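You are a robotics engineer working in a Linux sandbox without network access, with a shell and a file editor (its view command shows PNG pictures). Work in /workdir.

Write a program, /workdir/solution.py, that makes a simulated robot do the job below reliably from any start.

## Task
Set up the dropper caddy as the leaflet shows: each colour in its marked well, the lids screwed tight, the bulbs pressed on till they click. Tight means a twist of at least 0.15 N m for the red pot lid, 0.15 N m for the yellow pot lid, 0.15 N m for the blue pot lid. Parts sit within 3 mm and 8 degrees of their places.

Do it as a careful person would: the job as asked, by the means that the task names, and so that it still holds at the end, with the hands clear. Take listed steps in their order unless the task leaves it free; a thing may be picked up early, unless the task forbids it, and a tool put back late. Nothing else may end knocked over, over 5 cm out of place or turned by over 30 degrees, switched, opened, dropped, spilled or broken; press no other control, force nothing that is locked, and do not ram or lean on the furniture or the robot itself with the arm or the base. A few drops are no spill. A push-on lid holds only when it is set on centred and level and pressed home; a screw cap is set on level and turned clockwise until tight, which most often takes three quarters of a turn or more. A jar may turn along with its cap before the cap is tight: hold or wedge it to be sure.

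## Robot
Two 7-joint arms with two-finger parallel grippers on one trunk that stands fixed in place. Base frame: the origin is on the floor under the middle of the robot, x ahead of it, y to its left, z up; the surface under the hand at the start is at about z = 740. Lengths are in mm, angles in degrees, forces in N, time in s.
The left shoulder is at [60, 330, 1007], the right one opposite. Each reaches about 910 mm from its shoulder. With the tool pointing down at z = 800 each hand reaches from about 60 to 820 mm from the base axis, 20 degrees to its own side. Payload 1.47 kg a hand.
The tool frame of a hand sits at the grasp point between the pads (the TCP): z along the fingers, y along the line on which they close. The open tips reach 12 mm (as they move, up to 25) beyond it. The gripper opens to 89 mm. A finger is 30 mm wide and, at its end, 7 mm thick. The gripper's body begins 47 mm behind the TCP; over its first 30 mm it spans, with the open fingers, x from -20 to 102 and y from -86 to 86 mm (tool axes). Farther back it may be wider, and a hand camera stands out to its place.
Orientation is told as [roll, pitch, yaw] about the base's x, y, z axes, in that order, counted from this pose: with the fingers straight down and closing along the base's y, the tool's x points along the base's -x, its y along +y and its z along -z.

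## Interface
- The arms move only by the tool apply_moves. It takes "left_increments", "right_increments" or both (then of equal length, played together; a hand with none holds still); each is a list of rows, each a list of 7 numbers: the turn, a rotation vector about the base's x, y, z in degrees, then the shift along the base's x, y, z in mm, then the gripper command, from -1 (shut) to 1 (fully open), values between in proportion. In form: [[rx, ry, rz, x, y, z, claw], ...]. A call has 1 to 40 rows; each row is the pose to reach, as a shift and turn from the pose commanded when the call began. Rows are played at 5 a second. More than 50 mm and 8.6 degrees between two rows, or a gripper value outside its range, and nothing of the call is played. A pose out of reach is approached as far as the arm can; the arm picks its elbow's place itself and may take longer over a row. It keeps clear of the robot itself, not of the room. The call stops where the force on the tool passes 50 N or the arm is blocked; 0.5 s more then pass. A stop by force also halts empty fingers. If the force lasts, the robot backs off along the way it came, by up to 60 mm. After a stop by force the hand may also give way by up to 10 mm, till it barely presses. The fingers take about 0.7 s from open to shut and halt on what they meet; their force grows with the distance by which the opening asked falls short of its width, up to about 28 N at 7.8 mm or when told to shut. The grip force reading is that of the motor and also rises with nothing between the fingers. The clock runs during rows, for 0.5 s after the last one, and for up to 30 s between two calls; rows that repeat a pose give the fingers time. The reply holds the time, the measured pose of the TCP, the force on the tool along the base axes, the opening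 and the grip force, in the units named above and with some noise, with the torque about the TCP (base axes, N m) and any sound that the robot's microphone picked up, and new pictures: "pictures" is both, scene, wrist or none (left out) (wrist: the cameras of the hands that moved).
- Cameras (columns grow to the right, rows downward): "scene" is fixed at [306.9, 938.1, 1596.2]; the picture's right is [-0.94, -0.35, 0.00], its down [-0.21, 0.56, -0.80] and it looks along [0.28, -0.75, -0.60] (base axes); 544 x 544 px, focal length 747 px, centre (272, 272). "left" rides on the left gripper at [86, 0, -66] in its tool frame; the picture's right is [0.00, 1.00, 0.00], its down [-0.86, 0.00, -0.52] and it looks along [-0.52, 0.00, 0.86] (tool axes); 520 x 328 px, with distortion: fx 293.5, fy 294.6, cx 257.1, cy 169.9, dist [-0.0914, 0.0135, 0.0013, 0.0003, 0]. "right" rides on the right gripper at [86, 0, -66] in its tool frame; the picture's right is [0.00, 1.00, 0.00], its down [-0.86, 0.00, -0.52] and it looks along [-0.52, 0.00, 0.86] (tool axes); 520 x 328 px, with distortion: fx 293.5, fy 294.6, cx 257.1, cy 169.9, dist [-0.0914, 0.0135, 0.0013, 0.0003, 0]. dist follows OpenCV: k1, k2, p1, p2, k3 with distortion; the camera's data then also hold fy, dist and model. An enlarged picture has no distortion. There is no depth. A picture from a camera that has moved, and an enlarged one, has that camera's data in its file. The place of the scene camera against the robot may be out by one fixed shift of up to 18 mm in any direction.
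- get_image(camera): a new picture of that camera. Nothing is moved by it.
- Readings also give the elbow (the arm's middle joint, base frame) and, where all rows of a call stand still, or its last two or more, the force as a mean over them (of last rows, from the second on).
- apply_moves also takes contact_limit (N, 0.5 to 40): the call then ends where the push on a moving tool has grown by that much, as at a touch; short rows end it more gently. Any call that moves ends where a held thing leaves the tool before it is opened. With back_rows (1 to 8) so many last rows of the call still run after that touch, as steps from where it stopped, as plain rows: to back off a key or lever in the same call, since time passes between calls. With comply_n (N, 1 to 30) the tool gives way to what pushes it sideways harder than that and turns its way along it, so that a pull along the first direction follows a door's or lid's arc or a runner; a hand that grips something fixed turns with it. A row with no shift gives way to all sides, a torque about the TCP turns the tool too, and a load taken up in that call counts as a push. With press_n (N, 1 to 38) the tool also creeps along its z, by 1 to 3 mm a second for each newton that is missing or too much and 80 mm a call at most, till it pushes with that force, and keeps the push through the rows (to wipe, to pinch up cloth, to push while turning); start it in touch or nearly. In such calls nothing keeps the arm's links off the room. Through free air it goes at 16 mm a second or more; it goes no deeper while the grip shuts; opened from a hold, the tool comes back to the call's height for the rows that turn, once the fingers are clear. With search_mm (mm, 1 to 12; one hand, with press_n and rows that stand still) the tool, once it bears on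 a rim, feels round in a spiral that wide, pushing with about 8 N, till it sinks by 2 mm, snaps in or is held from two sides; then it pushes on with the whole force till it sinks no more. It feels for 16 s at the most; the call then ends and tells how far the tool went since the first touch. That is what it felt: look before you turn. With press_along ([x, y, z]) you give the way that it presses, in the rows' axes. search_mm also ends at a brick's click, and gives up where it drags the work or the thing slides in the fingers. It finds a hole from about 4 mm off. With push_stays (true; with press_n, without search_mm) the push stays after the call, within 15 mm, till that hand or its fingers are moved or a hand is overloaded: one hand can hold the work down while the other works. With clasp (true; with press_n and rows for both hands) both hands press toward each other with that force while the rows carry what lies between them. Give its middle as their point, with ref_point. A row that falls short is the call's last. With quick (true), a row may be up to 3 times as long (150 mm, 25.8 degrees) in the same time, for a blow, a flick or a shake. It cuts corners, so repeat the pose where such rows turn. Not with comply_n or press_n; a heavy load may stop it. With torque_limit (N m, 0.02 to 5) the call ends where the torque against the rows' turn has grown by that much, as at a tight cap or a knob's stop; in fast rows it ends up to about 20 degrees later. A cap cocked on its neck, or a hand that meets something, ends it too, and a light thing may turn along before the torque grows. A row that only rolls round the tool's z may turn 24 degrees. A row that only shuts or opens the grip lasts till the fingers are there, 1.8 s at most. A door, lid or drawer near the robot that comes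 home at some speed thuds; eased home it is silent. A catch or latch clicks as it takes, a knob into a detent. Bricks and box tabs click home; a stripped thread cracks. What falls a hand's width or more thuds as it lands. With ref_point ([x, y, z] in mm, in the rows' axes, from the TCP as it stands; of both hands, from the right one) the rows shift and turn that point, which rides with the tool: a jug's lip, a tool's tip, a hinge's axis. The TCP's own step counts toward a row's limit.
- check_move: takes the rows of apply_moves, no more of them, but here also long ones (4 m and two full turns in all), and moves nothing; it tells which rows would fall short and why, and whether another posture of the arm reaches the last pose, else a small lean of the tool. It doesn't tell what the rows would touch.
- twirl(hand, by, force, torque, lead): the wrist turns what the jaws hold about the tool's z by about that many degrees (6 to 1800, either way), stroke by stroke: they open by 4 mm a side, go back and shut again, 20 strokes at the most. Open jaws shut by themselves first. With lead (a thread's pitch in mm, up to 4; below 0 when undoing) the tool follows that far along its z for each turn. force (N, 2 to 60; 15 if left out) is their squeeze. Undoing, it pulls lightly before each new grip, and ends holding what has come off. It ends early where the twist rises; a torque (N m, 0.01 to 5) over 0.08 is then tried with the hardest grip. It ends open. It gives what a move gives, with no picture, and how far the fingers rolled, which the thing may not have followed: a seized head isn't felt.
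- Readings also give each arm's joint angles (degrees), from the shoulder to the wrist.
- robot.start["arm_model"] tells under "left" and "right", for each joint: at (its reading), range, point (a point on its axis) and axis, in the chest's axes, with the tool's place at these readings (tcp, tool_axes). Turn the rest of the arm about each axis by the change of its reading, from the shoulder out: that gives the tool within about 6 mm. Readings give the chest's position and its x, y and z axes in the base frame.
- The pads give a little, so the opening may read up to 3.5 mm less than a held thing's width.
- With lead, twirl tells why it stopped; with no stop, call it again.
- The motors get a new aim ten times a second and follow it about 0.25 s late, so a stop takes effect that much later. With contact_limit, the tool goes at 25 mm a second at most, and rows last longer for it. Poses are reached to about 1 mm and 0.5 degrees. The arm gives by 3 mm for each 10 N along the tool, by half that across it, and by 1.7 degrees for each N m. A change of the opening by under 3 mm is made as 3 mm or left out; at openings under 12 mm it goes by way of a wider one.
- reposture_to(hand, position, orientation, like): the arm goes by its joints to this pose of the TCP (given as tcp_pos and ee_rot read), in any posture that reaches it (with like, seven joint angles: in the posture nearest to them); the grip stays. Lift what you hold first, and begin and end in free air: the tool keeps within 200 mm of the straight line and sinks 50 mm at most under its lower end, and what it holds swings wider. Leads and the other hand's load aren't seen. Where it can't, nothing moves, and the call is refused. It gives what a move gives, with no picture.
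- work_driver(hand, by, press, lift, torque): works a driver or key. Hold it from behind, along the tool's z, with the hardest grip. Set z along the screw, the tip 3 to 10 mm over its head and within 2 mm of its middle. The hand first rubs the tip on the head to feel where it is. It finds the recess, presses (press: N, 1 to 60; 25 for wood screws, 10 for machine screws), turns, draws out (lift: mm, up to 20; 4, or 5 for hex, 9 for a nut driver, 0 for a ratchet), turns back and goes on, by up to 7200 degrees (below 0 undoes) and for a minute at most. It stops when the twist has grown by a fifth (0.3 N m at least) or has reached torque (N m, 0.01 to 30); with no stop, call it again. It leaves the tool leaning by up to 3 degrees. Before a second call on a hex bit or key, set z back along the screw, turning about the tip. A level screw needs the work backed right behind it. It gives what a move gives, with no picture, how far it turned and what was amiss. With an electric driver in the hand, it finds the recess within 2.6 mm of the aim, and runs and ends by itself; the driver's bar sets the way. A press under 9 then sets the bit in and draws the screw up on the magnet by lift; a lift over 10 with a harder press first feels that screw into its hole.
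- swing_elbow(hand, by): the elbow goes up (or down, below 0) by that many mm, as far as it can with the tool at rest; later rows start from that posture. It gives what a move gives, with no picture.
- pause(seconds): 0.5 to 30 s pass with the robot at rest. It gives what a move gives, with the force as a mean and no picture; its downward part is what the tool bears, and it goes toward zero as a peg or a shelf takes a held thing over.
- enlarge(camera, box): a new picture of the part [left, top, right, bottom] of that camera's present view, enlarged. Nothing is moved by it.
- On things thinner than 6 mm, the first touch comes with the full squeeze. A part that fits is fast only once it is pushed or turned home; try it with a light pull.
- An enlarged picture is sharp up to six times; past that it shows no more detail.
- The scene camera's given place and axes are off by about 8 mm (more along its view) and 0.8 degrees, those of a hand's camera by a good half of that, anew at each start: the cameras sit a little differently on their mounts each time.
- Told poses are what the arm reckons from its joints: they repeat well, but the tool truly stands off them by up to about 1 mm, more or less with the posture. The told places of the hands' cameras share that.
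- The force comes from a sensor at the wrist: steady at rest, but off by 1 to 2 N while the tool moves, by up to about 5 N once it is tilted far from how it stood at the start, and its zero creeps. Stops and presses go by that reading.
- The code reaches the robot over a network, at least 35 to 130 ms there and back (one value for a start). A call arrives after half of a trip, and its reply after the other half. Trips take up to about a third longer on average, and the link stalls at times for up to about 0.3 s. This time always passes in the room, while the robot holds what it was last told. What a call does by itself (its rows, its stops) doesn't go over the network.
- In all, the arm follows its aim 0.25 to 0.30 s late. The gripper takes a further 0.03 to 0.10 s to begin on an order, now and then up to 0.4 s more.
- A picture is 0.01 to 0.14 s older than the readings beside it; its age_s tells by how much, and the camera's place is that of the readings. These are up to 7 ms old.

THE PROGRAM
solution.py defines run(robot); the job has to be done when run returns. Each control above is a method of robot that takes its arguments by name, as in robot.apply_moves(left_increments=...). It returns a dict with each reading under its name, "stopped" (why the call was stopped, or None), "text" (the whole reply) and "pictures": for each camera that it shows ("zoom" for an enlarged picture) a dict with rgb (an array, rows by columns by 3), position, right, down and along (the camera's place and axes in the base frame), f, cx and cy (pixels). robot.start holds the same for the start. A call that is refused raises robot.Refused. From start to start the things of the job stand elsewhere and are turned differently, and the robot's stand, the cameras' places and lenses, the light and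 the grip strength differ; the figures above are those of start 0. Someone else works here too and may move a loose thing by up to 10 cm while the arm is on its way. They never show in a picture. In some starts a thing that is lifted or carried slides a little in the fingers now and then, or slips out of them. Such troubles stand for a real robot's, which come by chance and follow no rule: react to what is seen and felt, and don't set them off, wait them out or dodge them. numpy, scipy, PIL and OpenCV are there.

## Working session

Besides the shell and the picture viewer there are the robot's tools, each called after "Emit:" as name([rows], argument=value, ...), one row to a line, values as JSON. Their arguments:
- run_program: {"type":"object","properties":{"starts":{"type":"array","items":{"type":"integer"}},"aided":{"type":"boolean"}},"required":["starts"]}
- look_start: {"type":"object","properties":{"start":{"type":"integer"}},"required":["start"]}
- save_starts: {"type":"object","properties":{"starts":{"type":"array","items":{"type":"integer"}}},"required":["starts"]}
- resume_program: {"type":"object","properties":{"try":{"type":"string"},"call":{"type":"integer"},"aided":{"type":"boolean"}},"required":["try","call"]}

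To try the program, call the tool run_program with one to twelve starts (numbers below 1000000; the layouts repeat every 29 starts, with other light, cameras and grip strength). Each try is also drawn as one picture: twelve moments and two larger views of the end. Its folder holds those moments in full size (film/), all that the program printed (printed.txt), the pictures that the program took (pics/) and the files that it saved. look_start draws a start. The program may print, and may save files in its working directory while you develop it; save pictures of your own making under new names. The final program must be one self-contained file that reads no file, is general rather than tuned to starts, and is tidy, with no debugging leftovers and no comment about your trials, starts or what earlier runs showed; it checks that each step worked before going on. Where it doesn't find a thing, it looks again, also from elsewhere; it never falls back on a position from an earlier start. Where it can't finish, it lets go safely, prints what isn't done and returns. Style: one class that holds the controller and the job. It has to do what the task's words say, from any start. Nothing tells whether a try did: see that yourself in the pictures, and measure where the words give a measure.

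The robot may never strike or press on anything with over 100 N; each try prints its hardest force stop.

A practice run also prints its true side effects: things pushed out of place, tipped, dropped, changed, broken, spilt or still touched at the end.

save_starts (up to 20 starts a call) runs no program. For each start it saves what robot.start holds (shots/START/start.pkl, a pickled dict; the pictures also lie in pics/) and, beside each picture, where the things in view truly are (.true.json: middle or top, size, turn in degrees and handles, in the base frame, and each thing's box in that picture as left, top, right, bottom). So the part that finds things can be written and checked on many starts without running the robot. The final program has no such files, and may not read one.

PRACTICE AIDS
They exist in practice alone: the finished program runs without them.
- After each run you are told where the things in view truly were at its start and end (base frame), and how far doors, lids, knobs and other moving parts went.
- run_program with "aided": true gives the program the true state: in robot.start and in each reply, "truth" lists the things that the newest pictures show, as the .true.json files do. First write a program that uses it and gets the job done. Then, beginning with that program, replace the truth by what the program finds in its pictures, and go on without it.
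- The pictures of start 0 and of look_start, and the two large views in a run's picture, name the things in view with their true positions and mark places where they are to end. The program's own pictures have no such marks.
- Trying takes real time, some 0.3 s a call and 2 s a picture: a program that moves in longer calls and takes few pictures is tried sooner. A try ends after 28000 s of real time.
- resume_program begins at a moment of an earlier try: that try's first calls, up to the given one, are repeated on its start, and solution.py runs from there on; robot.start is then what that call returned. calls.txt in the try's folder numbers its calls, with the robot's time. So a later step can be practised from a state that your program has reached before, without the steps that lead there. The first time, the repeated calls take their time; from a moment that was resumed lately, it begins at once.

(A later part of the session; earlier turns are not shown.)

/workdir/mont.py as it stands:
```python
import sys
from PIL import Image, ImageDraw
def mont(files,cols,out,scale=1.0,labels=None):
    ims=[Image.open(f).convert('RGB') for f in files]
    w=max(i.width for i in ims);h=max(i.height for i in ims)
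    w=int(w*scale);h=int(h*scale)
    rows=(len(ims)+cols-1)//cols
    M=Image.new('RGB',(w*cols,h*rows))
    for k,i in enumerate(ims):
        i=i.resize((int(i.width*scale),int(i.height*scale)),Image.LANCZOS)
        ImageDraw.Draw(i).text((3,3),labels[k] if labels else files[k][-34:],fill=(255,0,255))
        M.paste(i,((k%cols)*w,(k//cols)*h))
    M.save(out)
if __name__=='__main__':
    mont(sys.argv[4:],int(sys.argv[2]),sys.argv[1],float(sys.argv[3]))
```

Emit:
run_program(starts=[3], aided=true)

```text
start 3: the program ran to its end; ended at 75 s after 39 calls; force stops 0; side effects: none; picture: runs/005_start3/film.png
truly, at the start (base frame, mm): dropper caddy base middle [494.0, 102.0, 756.0], turned -159.0 degrees; red dye pot middle [614.0, 377.0, 779.0], turned -90.0 degrees; red dropper stem middle [617.0, -174.0, 796.0], turned -89.0 degrees; yellow dye pot middle [704.0, 371.0, 779.0], turned -100.0 degrees; yellow dropper stem middle [616.0, -112.0, 796.0], turned -89.0 degrees; blue dye pot middle [524.0, 383.0, 779.0], turned -91.0 degrees; blue dropper stem middle [615.0, -50.0, 796.0], turned -89.0 degrees; red pot lid middle [698.0, 283.0, 756.0], turned -94.0 degrees; red dropper bulb middle [440.0, -116.0, 769.0], turned -89.0 degrees; yellow pot lid middle [518.0, 295.0, 756.0], turned -94.0 degrees; yellow dropper bulb middle [504.0, -70.0, 769.0], turned -89.0 degrees; blue pot lid middle [608.0, 289.0, 756.0], turned -94.0 degrees; blue dropper bulb middle [506.0, -160.0, 769.0], turned -89.0 degrees; dropper tray middle [530.0, -114.0, 777.0], turned -89.0 degrees; yellow dough bead middle [519.0, -313.0, 762.0], turned -82.0 degrees; pot tray middle [611.0, 334.0, 750.0], turned -94.0 degrees
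truly, at the end (base frame, mm): dropper caddy base middle [494.0, 102.0, 756.0], turned -159.0 degrees; red dye pot middle [614.0, 377.0, 779.0], turned -90.0 degrees; red dropper stem middle [617.0, -174.0, 796.0], turned -89.0 degrees; yellow dye pot middle [704.0, 371.0, 779.0], turned -100.0 degrees; yellow dropper stem middle [616.0, -112.0, 796.0], turned -89.0 degrees; blue dye pot middle [524.0, 383.0, 779.0], turned -91.0 degrees; blue dropper stem middle [615.0, -50.0, 796.0], turned -89.0 degrees; red pot lid middle [698.0, 283.0, 756.0], turned -94.0 degrees; red dropper bulb middle [440.0, -116.0, 769.0], turned -89.0 degrees; yellow pot lid middle [518.0, 295.0, 756.0], turned -94.0 degrees; yellow dropper bulb middle [504.0, -70.0, 769.0], turned -89.0 degrees; blue pot lid middle [608.0, 289.0, 756.0], turned -94.0 degrees; blue dropper bulb middle [506.0, -160.0, 769.0], turned -89.0 degrees; dropper tray middle [530.0, -114.0, 777.0], turned -89.0 degrees; green dough bead middle [592.0, -315.0, 762.0], turned -176.0 degrees; yellow dough bead middle [519.0, -313.0, 762.0], turned -82.0 degrees
] T [-0.02, 0.02, -0.02] w 88.8 0.3 j [26.5, 3.5, 0.6, 120.8, 7.4, 47.6, -37.6] stop None
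look t 20.5 [519.0, 144.1, 928.4] [0.0, 0.0, -120.0] F [0.3, 0.1, 0.3] T [-0.02, 0.02, -0.01] w 88.8 0.0 j [27.1, 7.0, -5.3, 115.0, 0.8, 58.0, 81.4] stop None
look t 26.0 [477.4, 56.2, 928.2] [-0.1, -0.1, 70.1] F [0.3, 0.1, 0.2] T [-0.02, 0.04, 0.01] w 88.8 0.0 j [23.3, 7.8, 10.4, 114.3, -1.8, 58.0, -75.4] stop None
look t 31.3 [487.1, 383.3, 908.8] [-0.2, 30.0, 179.9] F [0.1, -0.2, 0.2] T [0.0, 0.04, 0.03] w 88.8 0.0 j [-0.3, -16.7, -6.8, 157.5, 9.5, 9.5, -16.4] stop None
look t 34.9 [524.3, 416.1, 910.1] [0.1, -0.1, -89.9] F [0.3, 0.2, 0.1] T [-0.03, 0.05, 0.0] w 88.8 0.0 j [-23.3, 4.2, 13.0, 121.9, -1.0, 54.0, 80.4] stop None
look t 40.2 [553.5, 302.5, 883.3] [0.0, -25.1, 110.1] F [0.4, 0.1, 0.1] T [-0.03, 0.06, 0.03] w 88.8 0.1 j [-15.7, 23.0, 32.2, 104.9, -33.4, 74.7, -39.3] stop None
look t 43.6 [481.5, 295.2, 885.8] [0.2, 30.1, -179.8] F [0.2, -0.2, -0.1] T [0.01, 0.03, 0.02] w 88.8 0.1 j [-17.5, -15.2, 27.8, 159.8, 20.3, 4.3, -8.4] stop None
look t 47.2 [518.7, 327.7, 886.2] [-0.2, 0.0, -90.1] F [0.3, 0.1, -0.1] T [-0.02, 0.04, -0.01] w 88.8 0.2 j [-65.8, 9.9, 67.6, 126.2, -11.8, 50.8, 99.0] stop None
look t 52.6 [547.5, 214.2, 860.8] [0.2, -25.3, 110.0] F [0.3, 0.3, 0.1] T [-0.06, 0.05, 0.01] w 88.8 0.1 j [-29.1, 48.2, 68.5, 97.1, -55.4, 93.4, -17.1] stop None
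look t 59.3 [402.8, -116.4, 898.6] [-0.2, 30.0, -180.0] F [-0.5, -0.3, 0.0] T [0.05, -0.06, 0.02] w 88.8 0.2 j [-0.2, -24.2, 38.7, 158.8, -11.6, 16.7, 49.5] stop None
look t 62.9 [440.3, -83.1, 899.6] [0.0, -0.2, -90.2] F [0.0, 0.1, -0.1] T [-0.03, 0.01, 0.0] w 88.8 0.1 j [24.3, 1.7, 8.8, 126.6, -0.5, 51.8, -56.3] stop None
look t 64.9 [410.9, -36.3, 873.6] [0.3, -24.9, -70.1] F [-0.1, 0.0, 0.5] T [0.04, 0.0, 0.0] w 88.8 0.1 j [35.7, 13.7, 15.0, 116.7, -27.5, 66.0, -44.5] stop None
look t 69.1 [579.1, -112.4, 955.8] [0.0, 30.2, 179.9] F [-0.3, 0.1, 0.0] T [0.0, -0.03, -0.01] w 88.8 0.0 j [24.7, 3.4, 0.0, 125.1, -28.4, 26.5, 47.7] stop None
look t 72.6 [615.7, -79.6, 956.7] [-0.1, 0.3, -90.2] F [0.0, 0.3, 0.1] T [-0.04, 0.01, 0.0] w 88.8 0.2 j [14.9, 28.6, 12.3, 80.6, -5.9, 71.4, -62.1] stop None
look t 74.6 [586.8, -32.3, 931.1] [-0.2, -25.0, -70.0] F [0.0, -0.4, 0.3] T [0.08, 0.02, 0.01] w 88.8 0.1 j [31.3, 35.0, 10.2, 76.0, -29.6, 80.4, -62.0] stop None
right hand would fall short: row 1 (row 1: the arm is stretched; short by 307.0 mm and 0.0 degrees; no clear posture reaches the last pose from here)
```

```bash
cd /workdir; d=$(ls -d runs/* | tail -1); echo $d; ls $d $d/pics | head -80 | tr '\n' ' '; cat $d/printed.txt | cut -c1-250; head -5 $d/calls.txt | cut -c1-300
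```

```text
runs/005_start3
runs/005_start3: calls.txt film film.png log.pkl pics printed.txt solution.py  runs/005_start3/pics: 000_left.json 000_left.png 000_right.json 000_right.png 000_scene.json 000_scene.png 007_zoom.json 007_zoom.png 009_zoom.json 009_zoom.png 012_zoom.json 012_zoom.png 015_zoom.json 015_zoom.png 019_zoom.json 019_zoom.png 021_zoom.json 021_zoom.png 024_zoom.json 024_zoom.png 026_zoom.json 026_zoom.png 029_zoom.json 029_zoom.png 032_zoom.json 032_zoom.png 033_left.json 033_left.png 037_zoom.json 037_zoom.png 039_zoom.json 039_zoom.png 042_zoom.json 042_zoom.png 044_zoom.json 044_zoom.png 047_zoom.json 047_zoom.png 049_zoom.json 049_zoom.png unwind t 4.2 [380.9, 262.6, 1080.3] [0.2, -0.1, 136.4] F [0.3, 0.1, -0.2] T [-0.01, 0.03, -0.02] w 88.8 0.1 j [32.3, -30.4, -15.2, 125.4, -7.5, 84.3, -23.8] stop None
t: 4.2
left_tcp_pos: [380.9, 262.6, 1080.3]
left_ee_rot: [0.2, -0.1, 136.4]
left_force: [0.3, 0.1, -0.2]
left_ft_torque: [-0.01, 0.03, -0.02]
left_gripper_width: 88.8
left_grasp_force: 0.1
left_joint angles: [32.3, -30.4, -15.2, 125.4, -7.5, 84.3, -23.8]
left_elbow: [-21.1, 398.2, 1285.0]
right_tcp_pos: [383.4, -79.7, 1067.8]
right_ee_rot: [0.0, 0.0, 0.1]
right_force: [-0.1, -0.2, 0.0]
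right_ft_torque: [0.02, -0.01, 0.0]
right_gripper_width: 88.8
right_grasp_force: 0.0
right_joint angles: [44.0, -13.7, -5.5, 114.7, -1.3, 79.0, -141.1]
right_elbow: [49.9, -347.1, 1304.2]
left joints allow a turn about the tool's z of: [220.0, -290.0]
chest position: [0.1, -0.1, 1007.1]
chest axes: [[1.0, 0.0, -0.0001], [0.0, 1.0, 0.0], [0.0001, 0.0, 1.0]]
unwind t 8.2 [383.5, -79.4, 1067.7] [-0.1, -0.1, -134.2] F [-0.3, 0.0, 0.2] T [0.01, -0.04, 0.0] w 88.8 0.1 j [29.0, -13.7, 7.6, 114.5, 1.9, 79.1, -9.7] stop None
 t 10.9 [379.4, -450.8, 1050.0] [-0.2, 0.0, -134.0] F [-0.1, 0.2, 0.3] T [-0.03, -0.01, -0.01] w 88.8 0.0 j [13.5, -30.6, -26.7, 128.2, -13.3, 80.1, -53.4] stop None
look t 13.3 [472.3, 101.8, 934.1] [-0.1, 25.0, 180.0] F [0.0, 0.1, 0.2] T [-0.02, 0.01, 0.0] w 88.8 0.1 j [21.5, -9.3, 10.6, 140.3, -23.6, 29.6, 50.9] stop None
look t 16.1 [504.5, 84.3, 934.6] [0.1, 9.9, 120.0] F [0.3, 0.2, -0.1] T [-0.02, 0.02, -0.02] w 88.8 0.3 j [26.5, 3.5, 0.6, 120.8, 7.4, 47.6, -37.6] stop None
look t 20.5 [519.0, 144.1, 928.4] [0.0, 0.0, -120.0] F [0.3, 0.1, 0.3] T [-0.02, 0.02, -0.01] w 88.8 0.0 j [27.1, 7.0, -5.3, 115.0, 0.8, 58.0, 81.4] stop None
look t 26.0 [477.4, 56.2, 928.2] [-0.1, -0.1, 70.1] F [0.3, 0.1, 0.2] T [-0.02, 0.04, 0.01] w 88.8 0.0 j [23.3, 7.8, 10.4, 114.3, -1.8, 58.0, -75.4] stop None
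look t 31.3 [487.1, 383.3, 908.8] [-0.2, 30.0, 179.9] F [0.1, -0.2, 0.2] T [0.0, 0.04, 0.03] w 88.8 0.0 j [-0.3, -16.7, -6.8, 157.5, 9.5, 9.5, -16.4] stop None
look t 34.9 [524.3, 416.1, 910.1] [0.1, -0.1, -89.9] F [0.3, 0.2, 0.1] T [-0.03, 0.05, 0.0] w 88.8 0.0 j [-23.3, 4.2, 13.0, 121.9, -1.0, 54.0, 80.4] stop None
look t 40.2 [553.5, 302.5, 883.3] [0.0, -25.1, 110.1] F [0.4, 0.1, 0.1] T [-0.03, 0.06, 0.03] w 88.8 0.1 j [-15.7, 23.0, 32.2, 104.9, -33.4, 74.7, -39.3] stop None
look t 43.6 [481.5, 295.2, 885.8] [0.2, 30.1, -179.8] F [0.2, -0.2, -0.1] T [0.01, 0.03, 0.02] w 88.8 0.1 j [-17.5, -15.2, 27.8, 159.8, 20.3, 4.3, -8.4] stop None
look t 47.2 [518.7, 327.7, 886.2] [-0.2, 0.0, -90.1] F [0.3, 0.1, -0.1] T [-0.02, 0.04, -0.01] w 88.8 0.2 j [-65.8, 9.9, 67.6, 126.2, -11.8, 50.8, 99.0] stop None
look t 52.6 [547.5, 214.2, 860.8] [0.2, -25.3, 110.0] F [0.3, 0.3, 0.1] T [-0.06, 0.05, 0.01] w 88.8 0.1 j [-29.1, 48.2, 68.5, 97.1, -55.4, 93.4, -17.1] stop None
look t 59.3 [402.8, -116.4, 898.6] [-0.2, 30.0, -180.0] F [-0.5, -0.3, 0.0] T [0.05, -0.06, 0.02] w 88.8 0.2 j [-0.2, -24.2, 38.7, 158.8, -11.6, 16.7, 49.5] stop None
look t 62.9 [440.3, -83.1, 899.6] [0.0, -0.2, -90.2] F [0.0, 0.1, -0.1] T [-0.03, 0.01, 0.0] w 88.8 0.1 j [24.3, 1.7, 8.8, 126.6, -0.5, 51.8, -56.3] stop None
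look t 64.9 [410.9, -36.3, 873.6] [0.3, -24.9, -70.1] F [-0.1, 0.0, 0.5] T [0.04, 0.0, 0.0] w 88.8 0.1 j [35.7, 13.7, 15.0, 116.7, -27.5, 66.0, -44.5] stop None
look t 69.1 [579.1, -112.4, 955.8] [0.0, 30.2, 179.9] F [-0.3, 0.1, 0.0] T [0.0, -0.03, -0.01] w 88.8 0.0 j [24.7, 3.4, 0.0, 125.1, -28.4, 26.5, 47.7] stop None
look t 72.6 [615.7, -79.6, 956.7] [-0.1, 0.3, -90.2] F [0.0, 0.3, 0.1] T [-0.04, 0.01, 0.0] w 88.8 0.2 j [14.9, 28.6, 12.3, 80.6, -5.9, 71.4, -62.1] stop None
look t 74.6 [586.8, -32.3, 931.1] [-0.2, -25.0, -70.0] F [0.0, -0.4, 0.3] T [0.08, 0.02, 0.01] w 88.8 0.1 j [31.3, 35.0, 10.2, 76.0, -29.6, 80.4, -62.0] stop None
right hand would fall short: row 1 (row 1: the arm is stretched; short by 307.0 mm and 0.0 degrees; no clear posture reaches the last pose from here)
1 4.2 s apply_moves
2 8.2 s apply_moves
3 10.9 s apply_moves
4 13.3 s apply_moves
5 13.4 s enlarge
```

```bash
cd /workdir; python3 mont.py v/a.png 3 1 runs/005_start3/pics/*zoom.png runs/005_start3/pics/033_left.png
```

```text
(no output)
```

View /workdir/v/a.png

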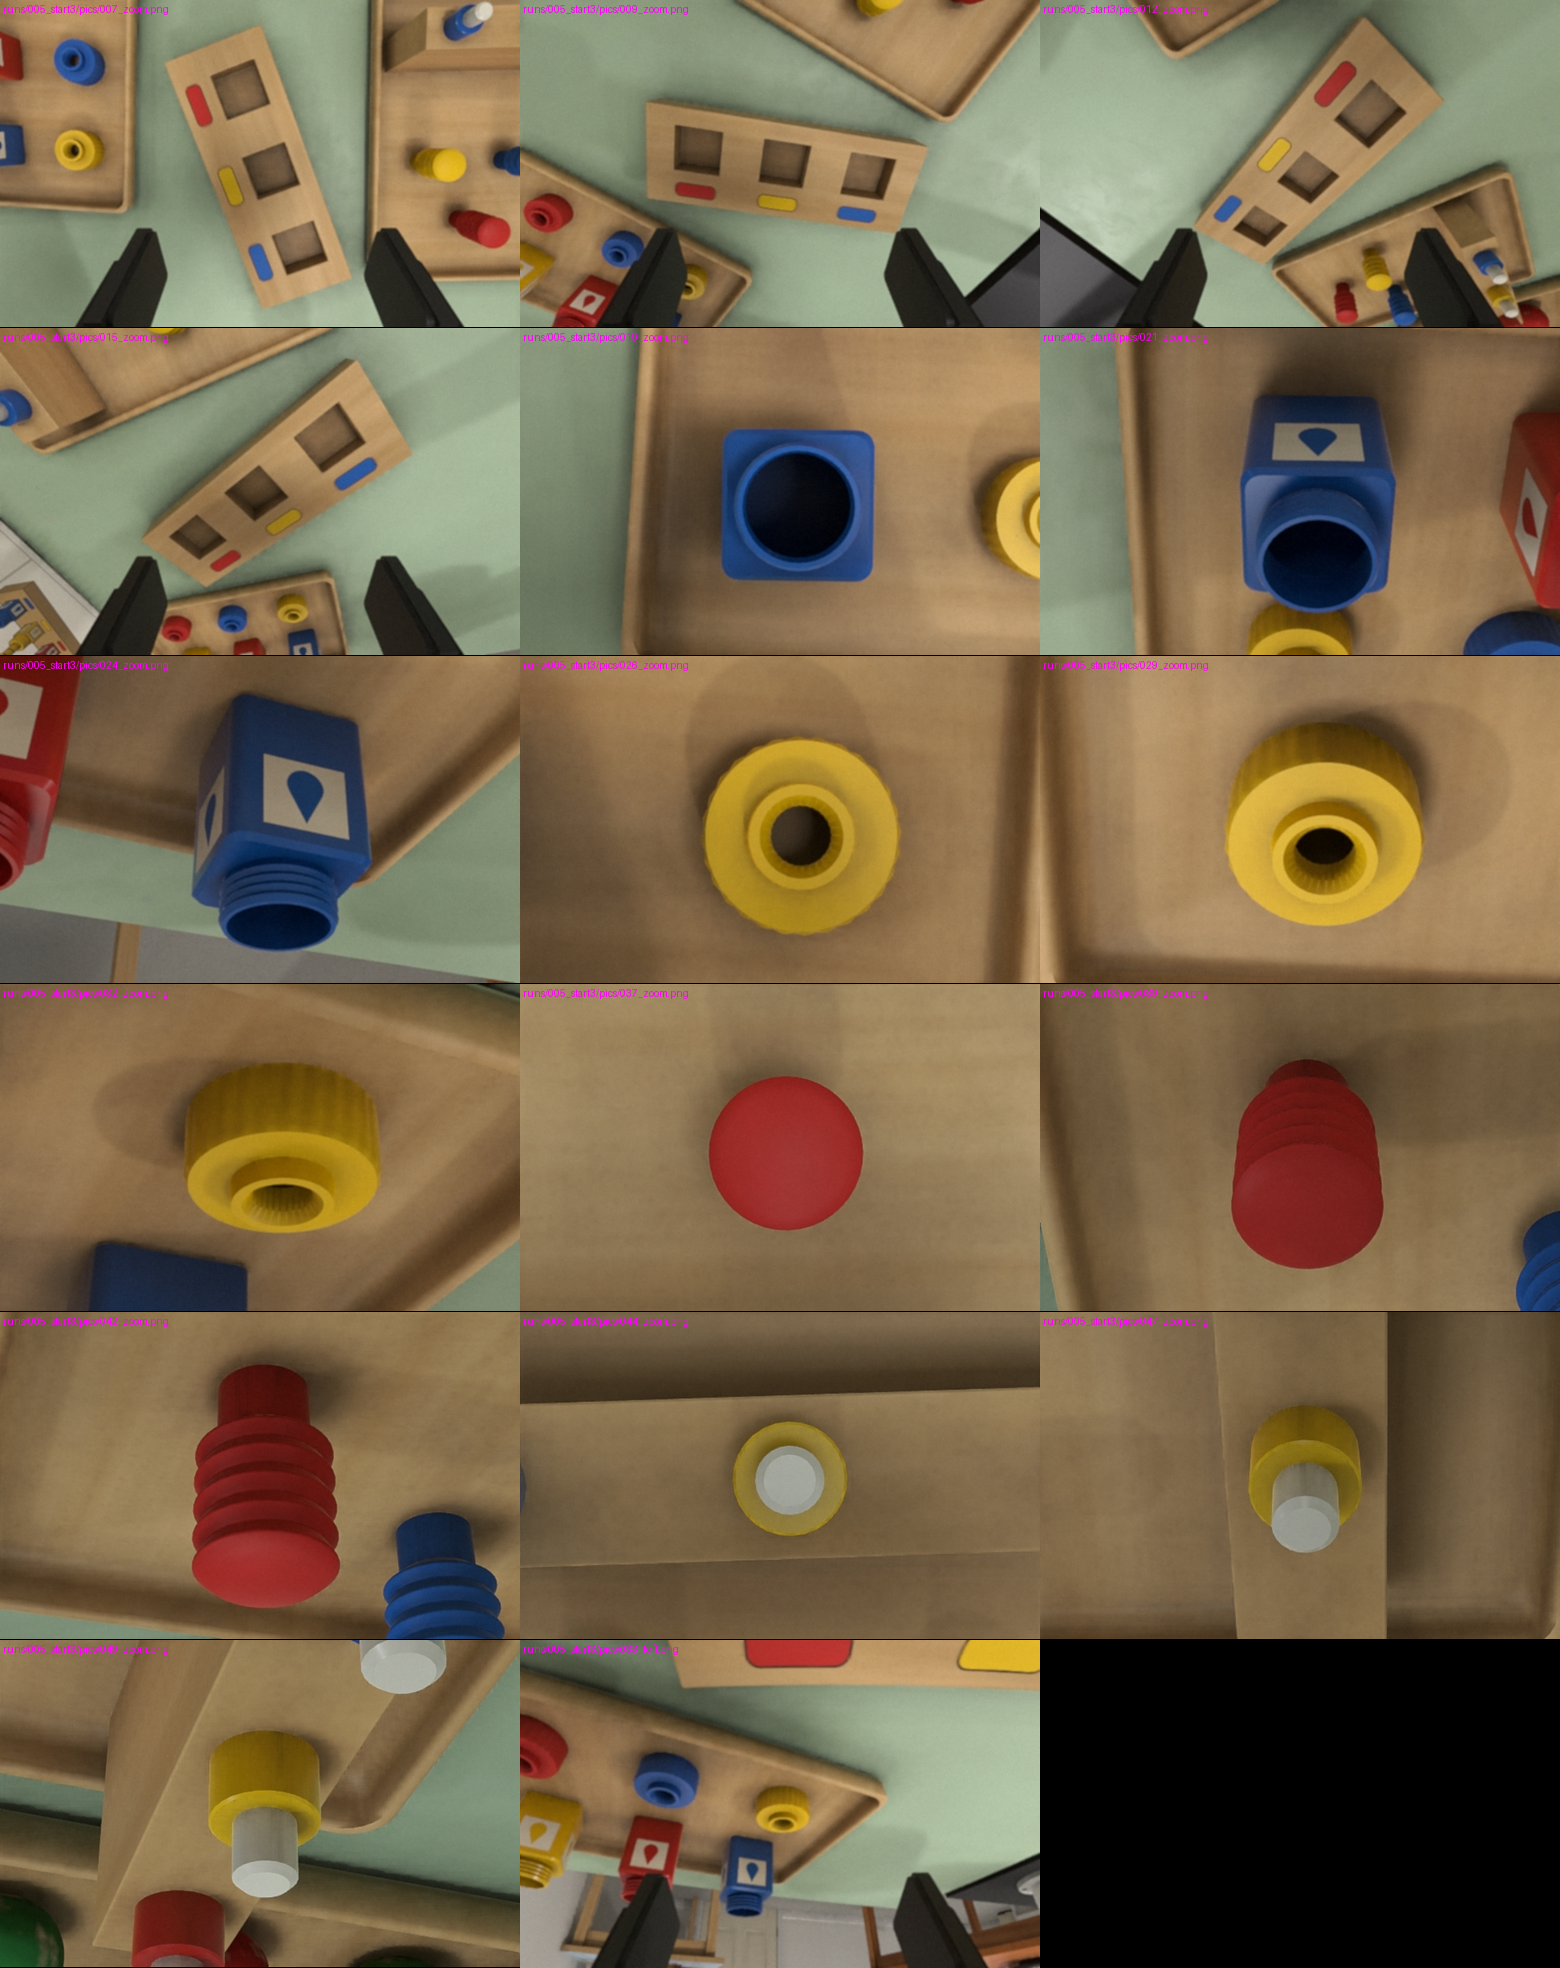

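```bash
cd /workdir; cat > col.py <<'EOF'
import numpy as np, cv2, glob, json
from PIL import Image
# chromaticity scatter over all start pictures
H=np.zeros((400,400))
for f in glob.glob('shots/*/pics/000_[lr]*.png'):
    a=np.asarray(Image.open(f).convert('RGB')).astype(np.float32); a=cv2.GaussianBlur(a,(0,0),0.8)+4
    m=a.max(2)>45
    u=np.log(a[...,0]/a[...,1])[m]; v=np.log(a[...,1]/a[...,2])[m]
    H+=np.histogram2d(v,u,400,[[-1.5,2.5],[-2,2]])[0]
im=(np.log1p(H)/np.log1p(H.max())*255).astype(np.uint8)
im=cv2.applyColorMap(cv2.resize(im,(800,800),interpolation=cv2.INTER_NEAREST),cv2.COLORMAP_JET)
for k in range(0,800,100):
    cv2.line(im,(k,0),(k,800),(255,255,255),1);cv2.line(im,(0,k),(800,k),(255,255,255),1)
    cv2.putText(im,'%.1f'%(k/200-2),(k+2,12),0,.4,(255,255,255));cv2.putText(im,'%.1f'%(k/200-1.5),(2,k+24),0,.4,(255,255,255))
cv2.imwrite('v/a.png',im)
import pickle
L=pickle.load(open('runs/005_start3/log.pkl','rb'))
for l in L:
    p,R=l['pose'];c=l['pic']
    print(l['tag'],np.round(R.T@(c['position']-p),2),np.round(R.T@c['along'],4),np.round(R.T@c['right'],4),c['f'],c['cx'],c['cy'],c['rgb'].shape)
EOF
python3 col.py
```

```text
base [ 87.37   0.19 -65.74] [-5.169e-01  5.000e-04  8.560e-01] [ 2.e-04  1.e+00 -5.e-04] 263.4 256.9 170.7 (327, 520, 3)
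base [ 87.11  -0.3  -65.9 ] [-5.161e-01 -4.000e-04  8.566e-01] [-2.e-04  1.e+00  3.e-04] 263.4 256.9 170.7 (327, 520, 3)
base [ 86.41   1.26 -66.5 ] [-5.177e-01 -4.000e-04  8.556e-01] [-8.e-04  1.e+00 -1.e-04] 263.4 256.9 170.7 (327, 520, 3)
base [ 86.53  -1.07 -66.45] [-5.166e-01 -6.000e-04  8.562e-01] [-1.0000e-04  1.0001e+00  7.0000e-04] 263.4 256.9 170.7 (327, 520, 3)
blue dye pot [ 87.28   0.5  -65.77] [-5.172e-01  1.000e-04  8.559e-01] [ 1.e-04  1.e+00 -1.e-04] 742.1 260.2 166.2 (327, 520, 3)
blue dye pot [ 85.68   0.77 -66.15] [-5.17e-01 -2.00e-04  8.56e-01] [9.e-04 1.e+00 6.e-04] 742.1 262.9 166.2 (327, 520, 3)
blue dye pot [ 86.94  -0.91 -66.46] [-0.5171  0.      0.8559] [8.e-04 1.e+00 4.e-04] 742.1 261.7 163.6 (327, 520, 3)
yellow pot lid [ 87.63   0.38 -65.83] [-5.174e-01  3.000e-04  8.557e-01] [ 1.e-04  1.e+00 -3.e-04] 1063.0 262.1 163.4 (327, 520, 3)
yellow pot lid [ 86.2    0.62 -66.3 ] [-5.178e-01  8.000e-04  8.555e-01] [ 6.e-04  1.e+00 -5.e-04] 1066.5 264.0 165.3 (327, 520, 3)
yellow pot lid [ 86.81  -0.77 -66.48] [-0.5166  0.      0.8562] [2.e-04 1.e+00 3.e-04] 1063.0 262.1 167.1 (327, 520, 3)
plain [ 86.81  -0.77 -66.48] [-0.5166  0.      0.8562] [4.e-04 1.e+00 3.e-04] 293.5 257.1 169.9 (328, 520, 3)
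red dropper bulb [ 85.59   0.97 -66.06] [-5.174e-01 -5.000e-04  8.558e-01] [0.001  1.     0.0012] 1063.0 262.1 167.1 (327, 520, 3)
red dropper bulb [ 85.57  -0.5  -65.5 ] [-5.171e-01 -5.000e-04  8.559e-01] [-3.e-04  1.e+00  4.e-04] 1063.0 264.0 167.1 (327, 520, 3)
red dropper bulb [ 86.29  -0.81 -65.42] [-0.5179  0.0013  0.8555] [ 3.0e-04  1.0e+00 -1.3e-03] 1066.5 264.0 165.3 (327, 520, 3)
yellow dropper stem [ 85.43   1.03 -65.87] [-5.177e-01  1.000e-04  8.556e-01] [ 2.e-04  1.e+00 -0.e+00] 1253.6 266.9 163.2 (327, 520, 3)
yellow dropper stem [ 85.34  -0.41 -65.35] [-5.179e-01 -1.000e-04  8.555e-01] [3.e-04 1.e+00 3.e-04] 1245.5 258.1 165.4 (327, 520, 3)
yellow dropper stem [ 86.11  -0.76 -65.09] [-5.169e-01 -1.000e-04  8.561e-01] [-2.e-04  1.e+00 -2.e-04] 1245.5 258.1 169.7 (327, 520, 3)
```

View /workdir/v/a.png

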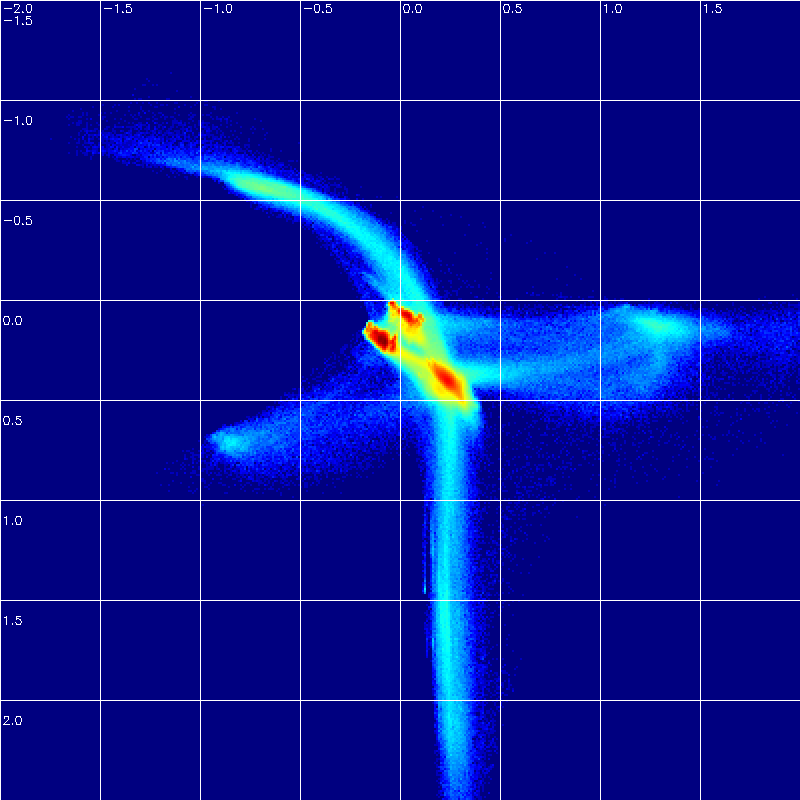

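```bash
cd /workdir; cat > fit0.py <<'EOF'
import numpy as np, cv2, pickle
from scipy.spatial.transform import Rotation as Rot
from scipy.optimize import least_squares
from scipy.ndimage import map_coordinates
def Rz(a): return Rot.from_euler('z',a,degrees=True).as_matrix()
def circle(r,z,n=48):
    a=np.arange(n)*2*np.pi/n; return np.c_[r*np.cos(a),r*np.sin(a),np.full(n,z)]
def rbox(hx,hy,r,z,c=(0,0)):
    P=[]
    for k,(sx,sy) in enumerate(((1,1),(-1,1),(-1,-1),(1,-1))):
        a=np.radians(90*k+np.linspace(0,90,7)); P.append(np.c_[c[0]+sx*(hx-r)+r*np.cos(a),c[1]+sy*(hy-r)+r*np.sin(a),np.full(7,z)])
    return np.vstack(P)
def lathe(*rz): return np.vstack([circle(r,z) for r,z in rz])
def score(rgb,col):
    a=rgb+4; u=np.log(a[...,0]/a[...,1]); v=np.log(a[...,1]/a[...,2])
    if col=='red': return u-0.65
    if col=='yellow': return np.minimum(v-0.8,(0.6-u)*2)
    if col=='blue': return np.minimum(-v-0.22,-u-0.1)
    if col=='wood': return u-0.07
    if col=='white': return 0.2-np.hypot(u-0.02,v-0.06)
def camof(l,off,mode='pic'):
    c=l['pic']; A=np.array([c['right'],c['down'],c['along']]); pos=np.array(c['position'])
    if mode=='tcp':
        p,R=l['pose']; pos=p+R@[86,0,-66]
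    return dict(pos=pos+A.T@off[:3],A=Rot.from_rotvec(off[3:6],degrees=True).as_matrix()@A,f=c['f']*(1+(off[6]/100 if len(off)>6 else 0)),c=np.array([c['cx'],c['cy']])-0.5)
def proj(cam,X):
    Y=(X-cam['pos'])@cam['A'].T; return cam['c']+cam['f']*Y[:,:2]/Y[:,2:]
def outline(cam,pieces,step=4):
    hulls=[];S=[]
    for P in pieces:
        uv=proj(cam,P); idx=cv2.convexHull(uv.astype(np.float32),returnPoints=False).ravel(); hulls.append((uv,idx))
    for k,(uv,idx) in enumerate(hulls):
        i=idx;j=np.roll(idx,-1); d=uv[j]-uv[i]; L=np.linalg.norm(d,axis=1); cum=np.r_[0,np.cumsum(L)]
        s=np.arange(step/2,cum[-1],step); e=np.searchsorted(cum,s)-1; t=(s-cum[e])/L[e]
        n=np.c_[d[e,1],-d[e,0]]/L[e,None]; q=uv[i[e]]+t[:,None]*d[e]
        keep=np.ones(len(s),bool)
        for m,(uv2,idx2) in enumerate(hulls):
            if m!=k:
                h=uv2[idx2].astype(np.float32)
                keep&=np.array([cv2.pointPolygonTest(h,tuple(map(float,x)),True)<-0.5 for x in q+n])
        for a in np.nonzero(keep)[0]: S.append((k,i[e[a]],j[e[a]],t[a],*n[a]))
    return np.array(S)
def pts(pieces,S):
    off=np.cumsum([0]+[len(p) for p in pieces]); P=np.vstack(pieces); k=S[:,0].astype(int)
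    return P[off[k]+S[:,1].astype(int)]*(1-S[:,3:4])+P[off[k]+S[:,2].astype(int)]*S[:,3:4]
def edges(img,q,n,col,L):
    t=np.arange(-L-3,L+3.01,0.5); xy=q[:,None]+t[None,:,None]*n[:,None]
    prof=np.stack([map_coordinates(img[...,c],[xy[...,1],xy[...,0]],order=1,cval=np.nan) for c in range(3)],-1)
    if col=='dark':
        g=np.gradient(np.log(prof.sum(-1)+10),axis=1); g[:,:6]=0;g[:,-6:]=0; g=np.nan_to_num(g); k=g.argmax(1); ok=g.max(1)>0.02
    else:
        s=score(prof,col); cr=(s[:,:-1]>0)&(s[:,1:]<=0); cr[:,:6]=False;cr[:,-6:]=False
        k=np.where(cr,np.abs(t[:-1]),1e9).argmin(1); ok=cr.any(1)
    k=np.clip(k,6,len(t)-7); r=np.arange(len(q))[:,None]; w=prof[r,k[:,None]+np.arange(-6,7)]
    d=w[:,:2].mean(1)-w[:,-2:].mean(1); al=np.clip(((w-w[:,-2:].mean(1)[:,None])*d[:,None]).sum(-1)/(d*d).sum(-1)[:,None],0,1)
    e=t[k]-3.25+al.sum(1)*0.5
    ok&=np.isfinite(e)
    return q+e[:,None]*n,ok
def solve(obs,par,free,model,mode='pic',Ls=(30,15,8,5,4),tag='a'):
    names=[k for k in free]; sizes=[np.size(par[k]) for k in names]
    def unpack(x):
        p=dict(par);o=0
        for k,s in zip(names,sizes): p[k]=x[o:o+s] if np.ndim(par[k]) else x[o]; o+=s
        return p
    x=np.concatenate([np.ravel(par[k]) for k in names]).astype(float); x0=x.copy()
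    for L in Ls:
        p=unpack(x); M=[]
        for l in obs:
            cam=camof(l,p['cam'],mode); img=l['pic']['rgb'].astype(np.float32)
            for g,(col,pieces) in enumerate(model(p,l)):
                S=outline(cam,pieces); q=proj(cam,pts(pieces,S)); e,ok=edges(img,q,S[:,4:],col,L*(1 if cam['f']>400 else 0.5))
                M.append((l,g,S[ok],e[ok]))
        def res(x,split=False):
            p=unpack(x);r=[];cache={}
            for l,g,S,e in M:
                if id(l) not in cache: cache[id(l)]=(camof(l,p['cam'],mode),model(p,l))
                cam,mm=cache[id(l)]
                r.append(((proj(cam,pts(mm[g][1],S))-e)*S[:,4:]).sum(1))
            return r if split else np.concatenate(r+[(x-x0)*0.02])
        x=least_squares(res,x,loss='cauchy',f_scale=max(0.7,L/6),max_nfev=15).x
    p=unpack(x); r=res(x,True)
    print(mode,'rms',np.sqrt(np.mean(np.minimum(np.concatenate(r)**2,4))).round(3),{k:np.round(p[k],2).tolist() for k in names})
    ims=[]
    for l in obs:
        im=cv2.resize(l['pic']['rgb'][...,::-1],None,fx=1.5,fy=1.5); cam=camof(l,p['cam'],mode)
        for col,pieces in model(p,l):
            for q in proj(cam,pts(pieces,outline(cam,pieces))): cv2.circle(im,tuple(np.round((q+.5)*1.5-.5).astype(int)),0,(255,0,255),-1)
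        ims.append(im[:490])
    if len(ims)%2: ims.append(ims[0]*0)
    cv2.imwrite(f'v/{tag}.png',np.vstack([np.hstack(ims[i:i+2]) for i in range(0,len(ims),2)]))
    return p
def place(pieces,x,y,z,yaw=0): return [P@Rz(yaw).T+[x,y,z] for P in pieces]
EOF
cat > g1.py <<'EOF'
from fit0 import *
L=pickle.load(open('runs/005_start3/log.pkl','rb'))
def model(p,l):
    t=l['tag']
    if t=='base':
        x,y,a=p['base']; my,mx,hx,hy=p['mark']; wy,wx,wh=p['well']
        o=[(c,place([rbox(hx,hy,hy*.85,0,(k*mx,my))],x,y,772,a)) for k,c in((-1,'red'),(0,'yellow'),(1,'blue'))]
        o+=[('dark',place([rbox(wh,wh,.3,0,(k*wx,wy))],x,y,772,a)) for k in(-1,0,1)]
        o+=[('wood',place([np.vstack([rbox(135,50,1,0),rbox(135,50,1,-32)])],x,y,772,a))]
        return o
    if t=='blue dye pot':
        h,rc,zs,rn,zt=p['potg']
        return [('blue',place([np.vstack([rbox(h-1.5,h-1.5,rc-1.5,0),rbox(h,h,rc,1.5),rbox(h,h,rc,zs-2),rbox(h-2,h-2,rc-2,zs)]),lathe((rn,zs),(rn,zt))],*p['pot'][:2],745,p['pot'][2]))]
    if t=='yellow pot lid':
        r,h=p['lidg']
        return [('yellow',place([lathe((r,0),(r,h)),lathe((11.5,h),(11.5,22))],*p['lid'],745))]
    if t=='red dropper bulb':
        rn,r,z0,z1,zt=p['bulbg']
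        return [('red',place([lathe((rn,0),(rn,z0)),lathe((r,z0),(r,z1),(r*.7,zt-1.5),(r*.3,zt-.3))],*p['bulb'],745))]
    if t=='yellow dropper stem':
        r,h,rn,zt=p['stemg']
        pc=place([lathe((r,0),(r,h)),lathe((rn,h),(rn,zt-2),(rn-1.5,zt))],*p['stem'],815)
        return [('yellow',pc[:1]),('white',pc[1:])]
par=dict(cam=np.zeros(6),base=np.array([494,102,-159.]),mark=np.array([-30,80,18,7.]),well=np.array([8,80,23.]),potg=np.array([22,4,55,18,68.]),pot=np.array([524,383,-91.]),
 lidg=np.array([22,16.]),lid=np.array([518,295.]),bulbg=np.array([10,15.5,17,44,49]),bulb=np.array([440,-116.]),stemg=np.array([10.5,13,6,27]),stem=np.array([616,-112.]))
if __name__=='__main__':
  for mode in ('tcp','pic'):
    p=solve(L[:10],par,['cam','base','mark','well','potg','pot','lidg','lid'],model,mode,tag='a')
    p=solve(L[11:],par,['cam','bulbg','bulb','stemg','stem'],model,mode,tag='b')
EOF
time python3 g1.py
```

```text
tcp rms 0.699 {'cam': [-2.25, -1.9, -5.17, -0.2, 0.64, -0.64], 'base': [493.28, 102.31, -159.88], 'mark': [-33.45, 85.77, 20.13, 7.49], 'well': [10.22, 85.3, 22.81], 'potg': [22.07, 5.76, 54.28, 17.17, 67.53], 'pot': [523.75, 383.16, -91.41], 'lidg': [21.33, 16.51], 'lid': [517.91, 295.38]}
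tcp rms 0.673 {'cam': [-1.31, -1.74, -8.31, 0.34, -0.15, 0.02], 'bulbg': [10.62, 15.61, 18.23, 46.76, 52.26], 'bulb': [440.08, -115.9], 'stemg': [10.65, 14.69, 6.16, 27.92], 'stem': [616.05, -112.33]}
pic rms 0.655 {'cam': [-1.82, -0.92, -4.76, -0.35, 0.71, -0.49], 'base': [494.23, 101.89, -159.77], 'mark': [-33.36, 85.78, 20.17, 7.46], 'well': [10.21, 85.31, 22.8], 'potg': [21.99, 5.81, 54.69, 17.15, 67.8], 'pot': [524.66, 382.57, -91.23], 'lidg': [21.31, 16.69], 'lid': [518.79, 295.02]}
pic rms 0.69 {'cam': [-0.47, -0.74, 0.18, 0.18, 0.11, -0.32], 'bulbg': [10.19, 15.07, 17.82, 45.48, 50.73], 'bulb': [439.32, -116.72], 'stemg': [10.3, 13.87, 5.93, 27.12], 'stem': [615.3, -113.15]}
real	0m19.465s
user	0m27.713s
sys	0m0.227s
```

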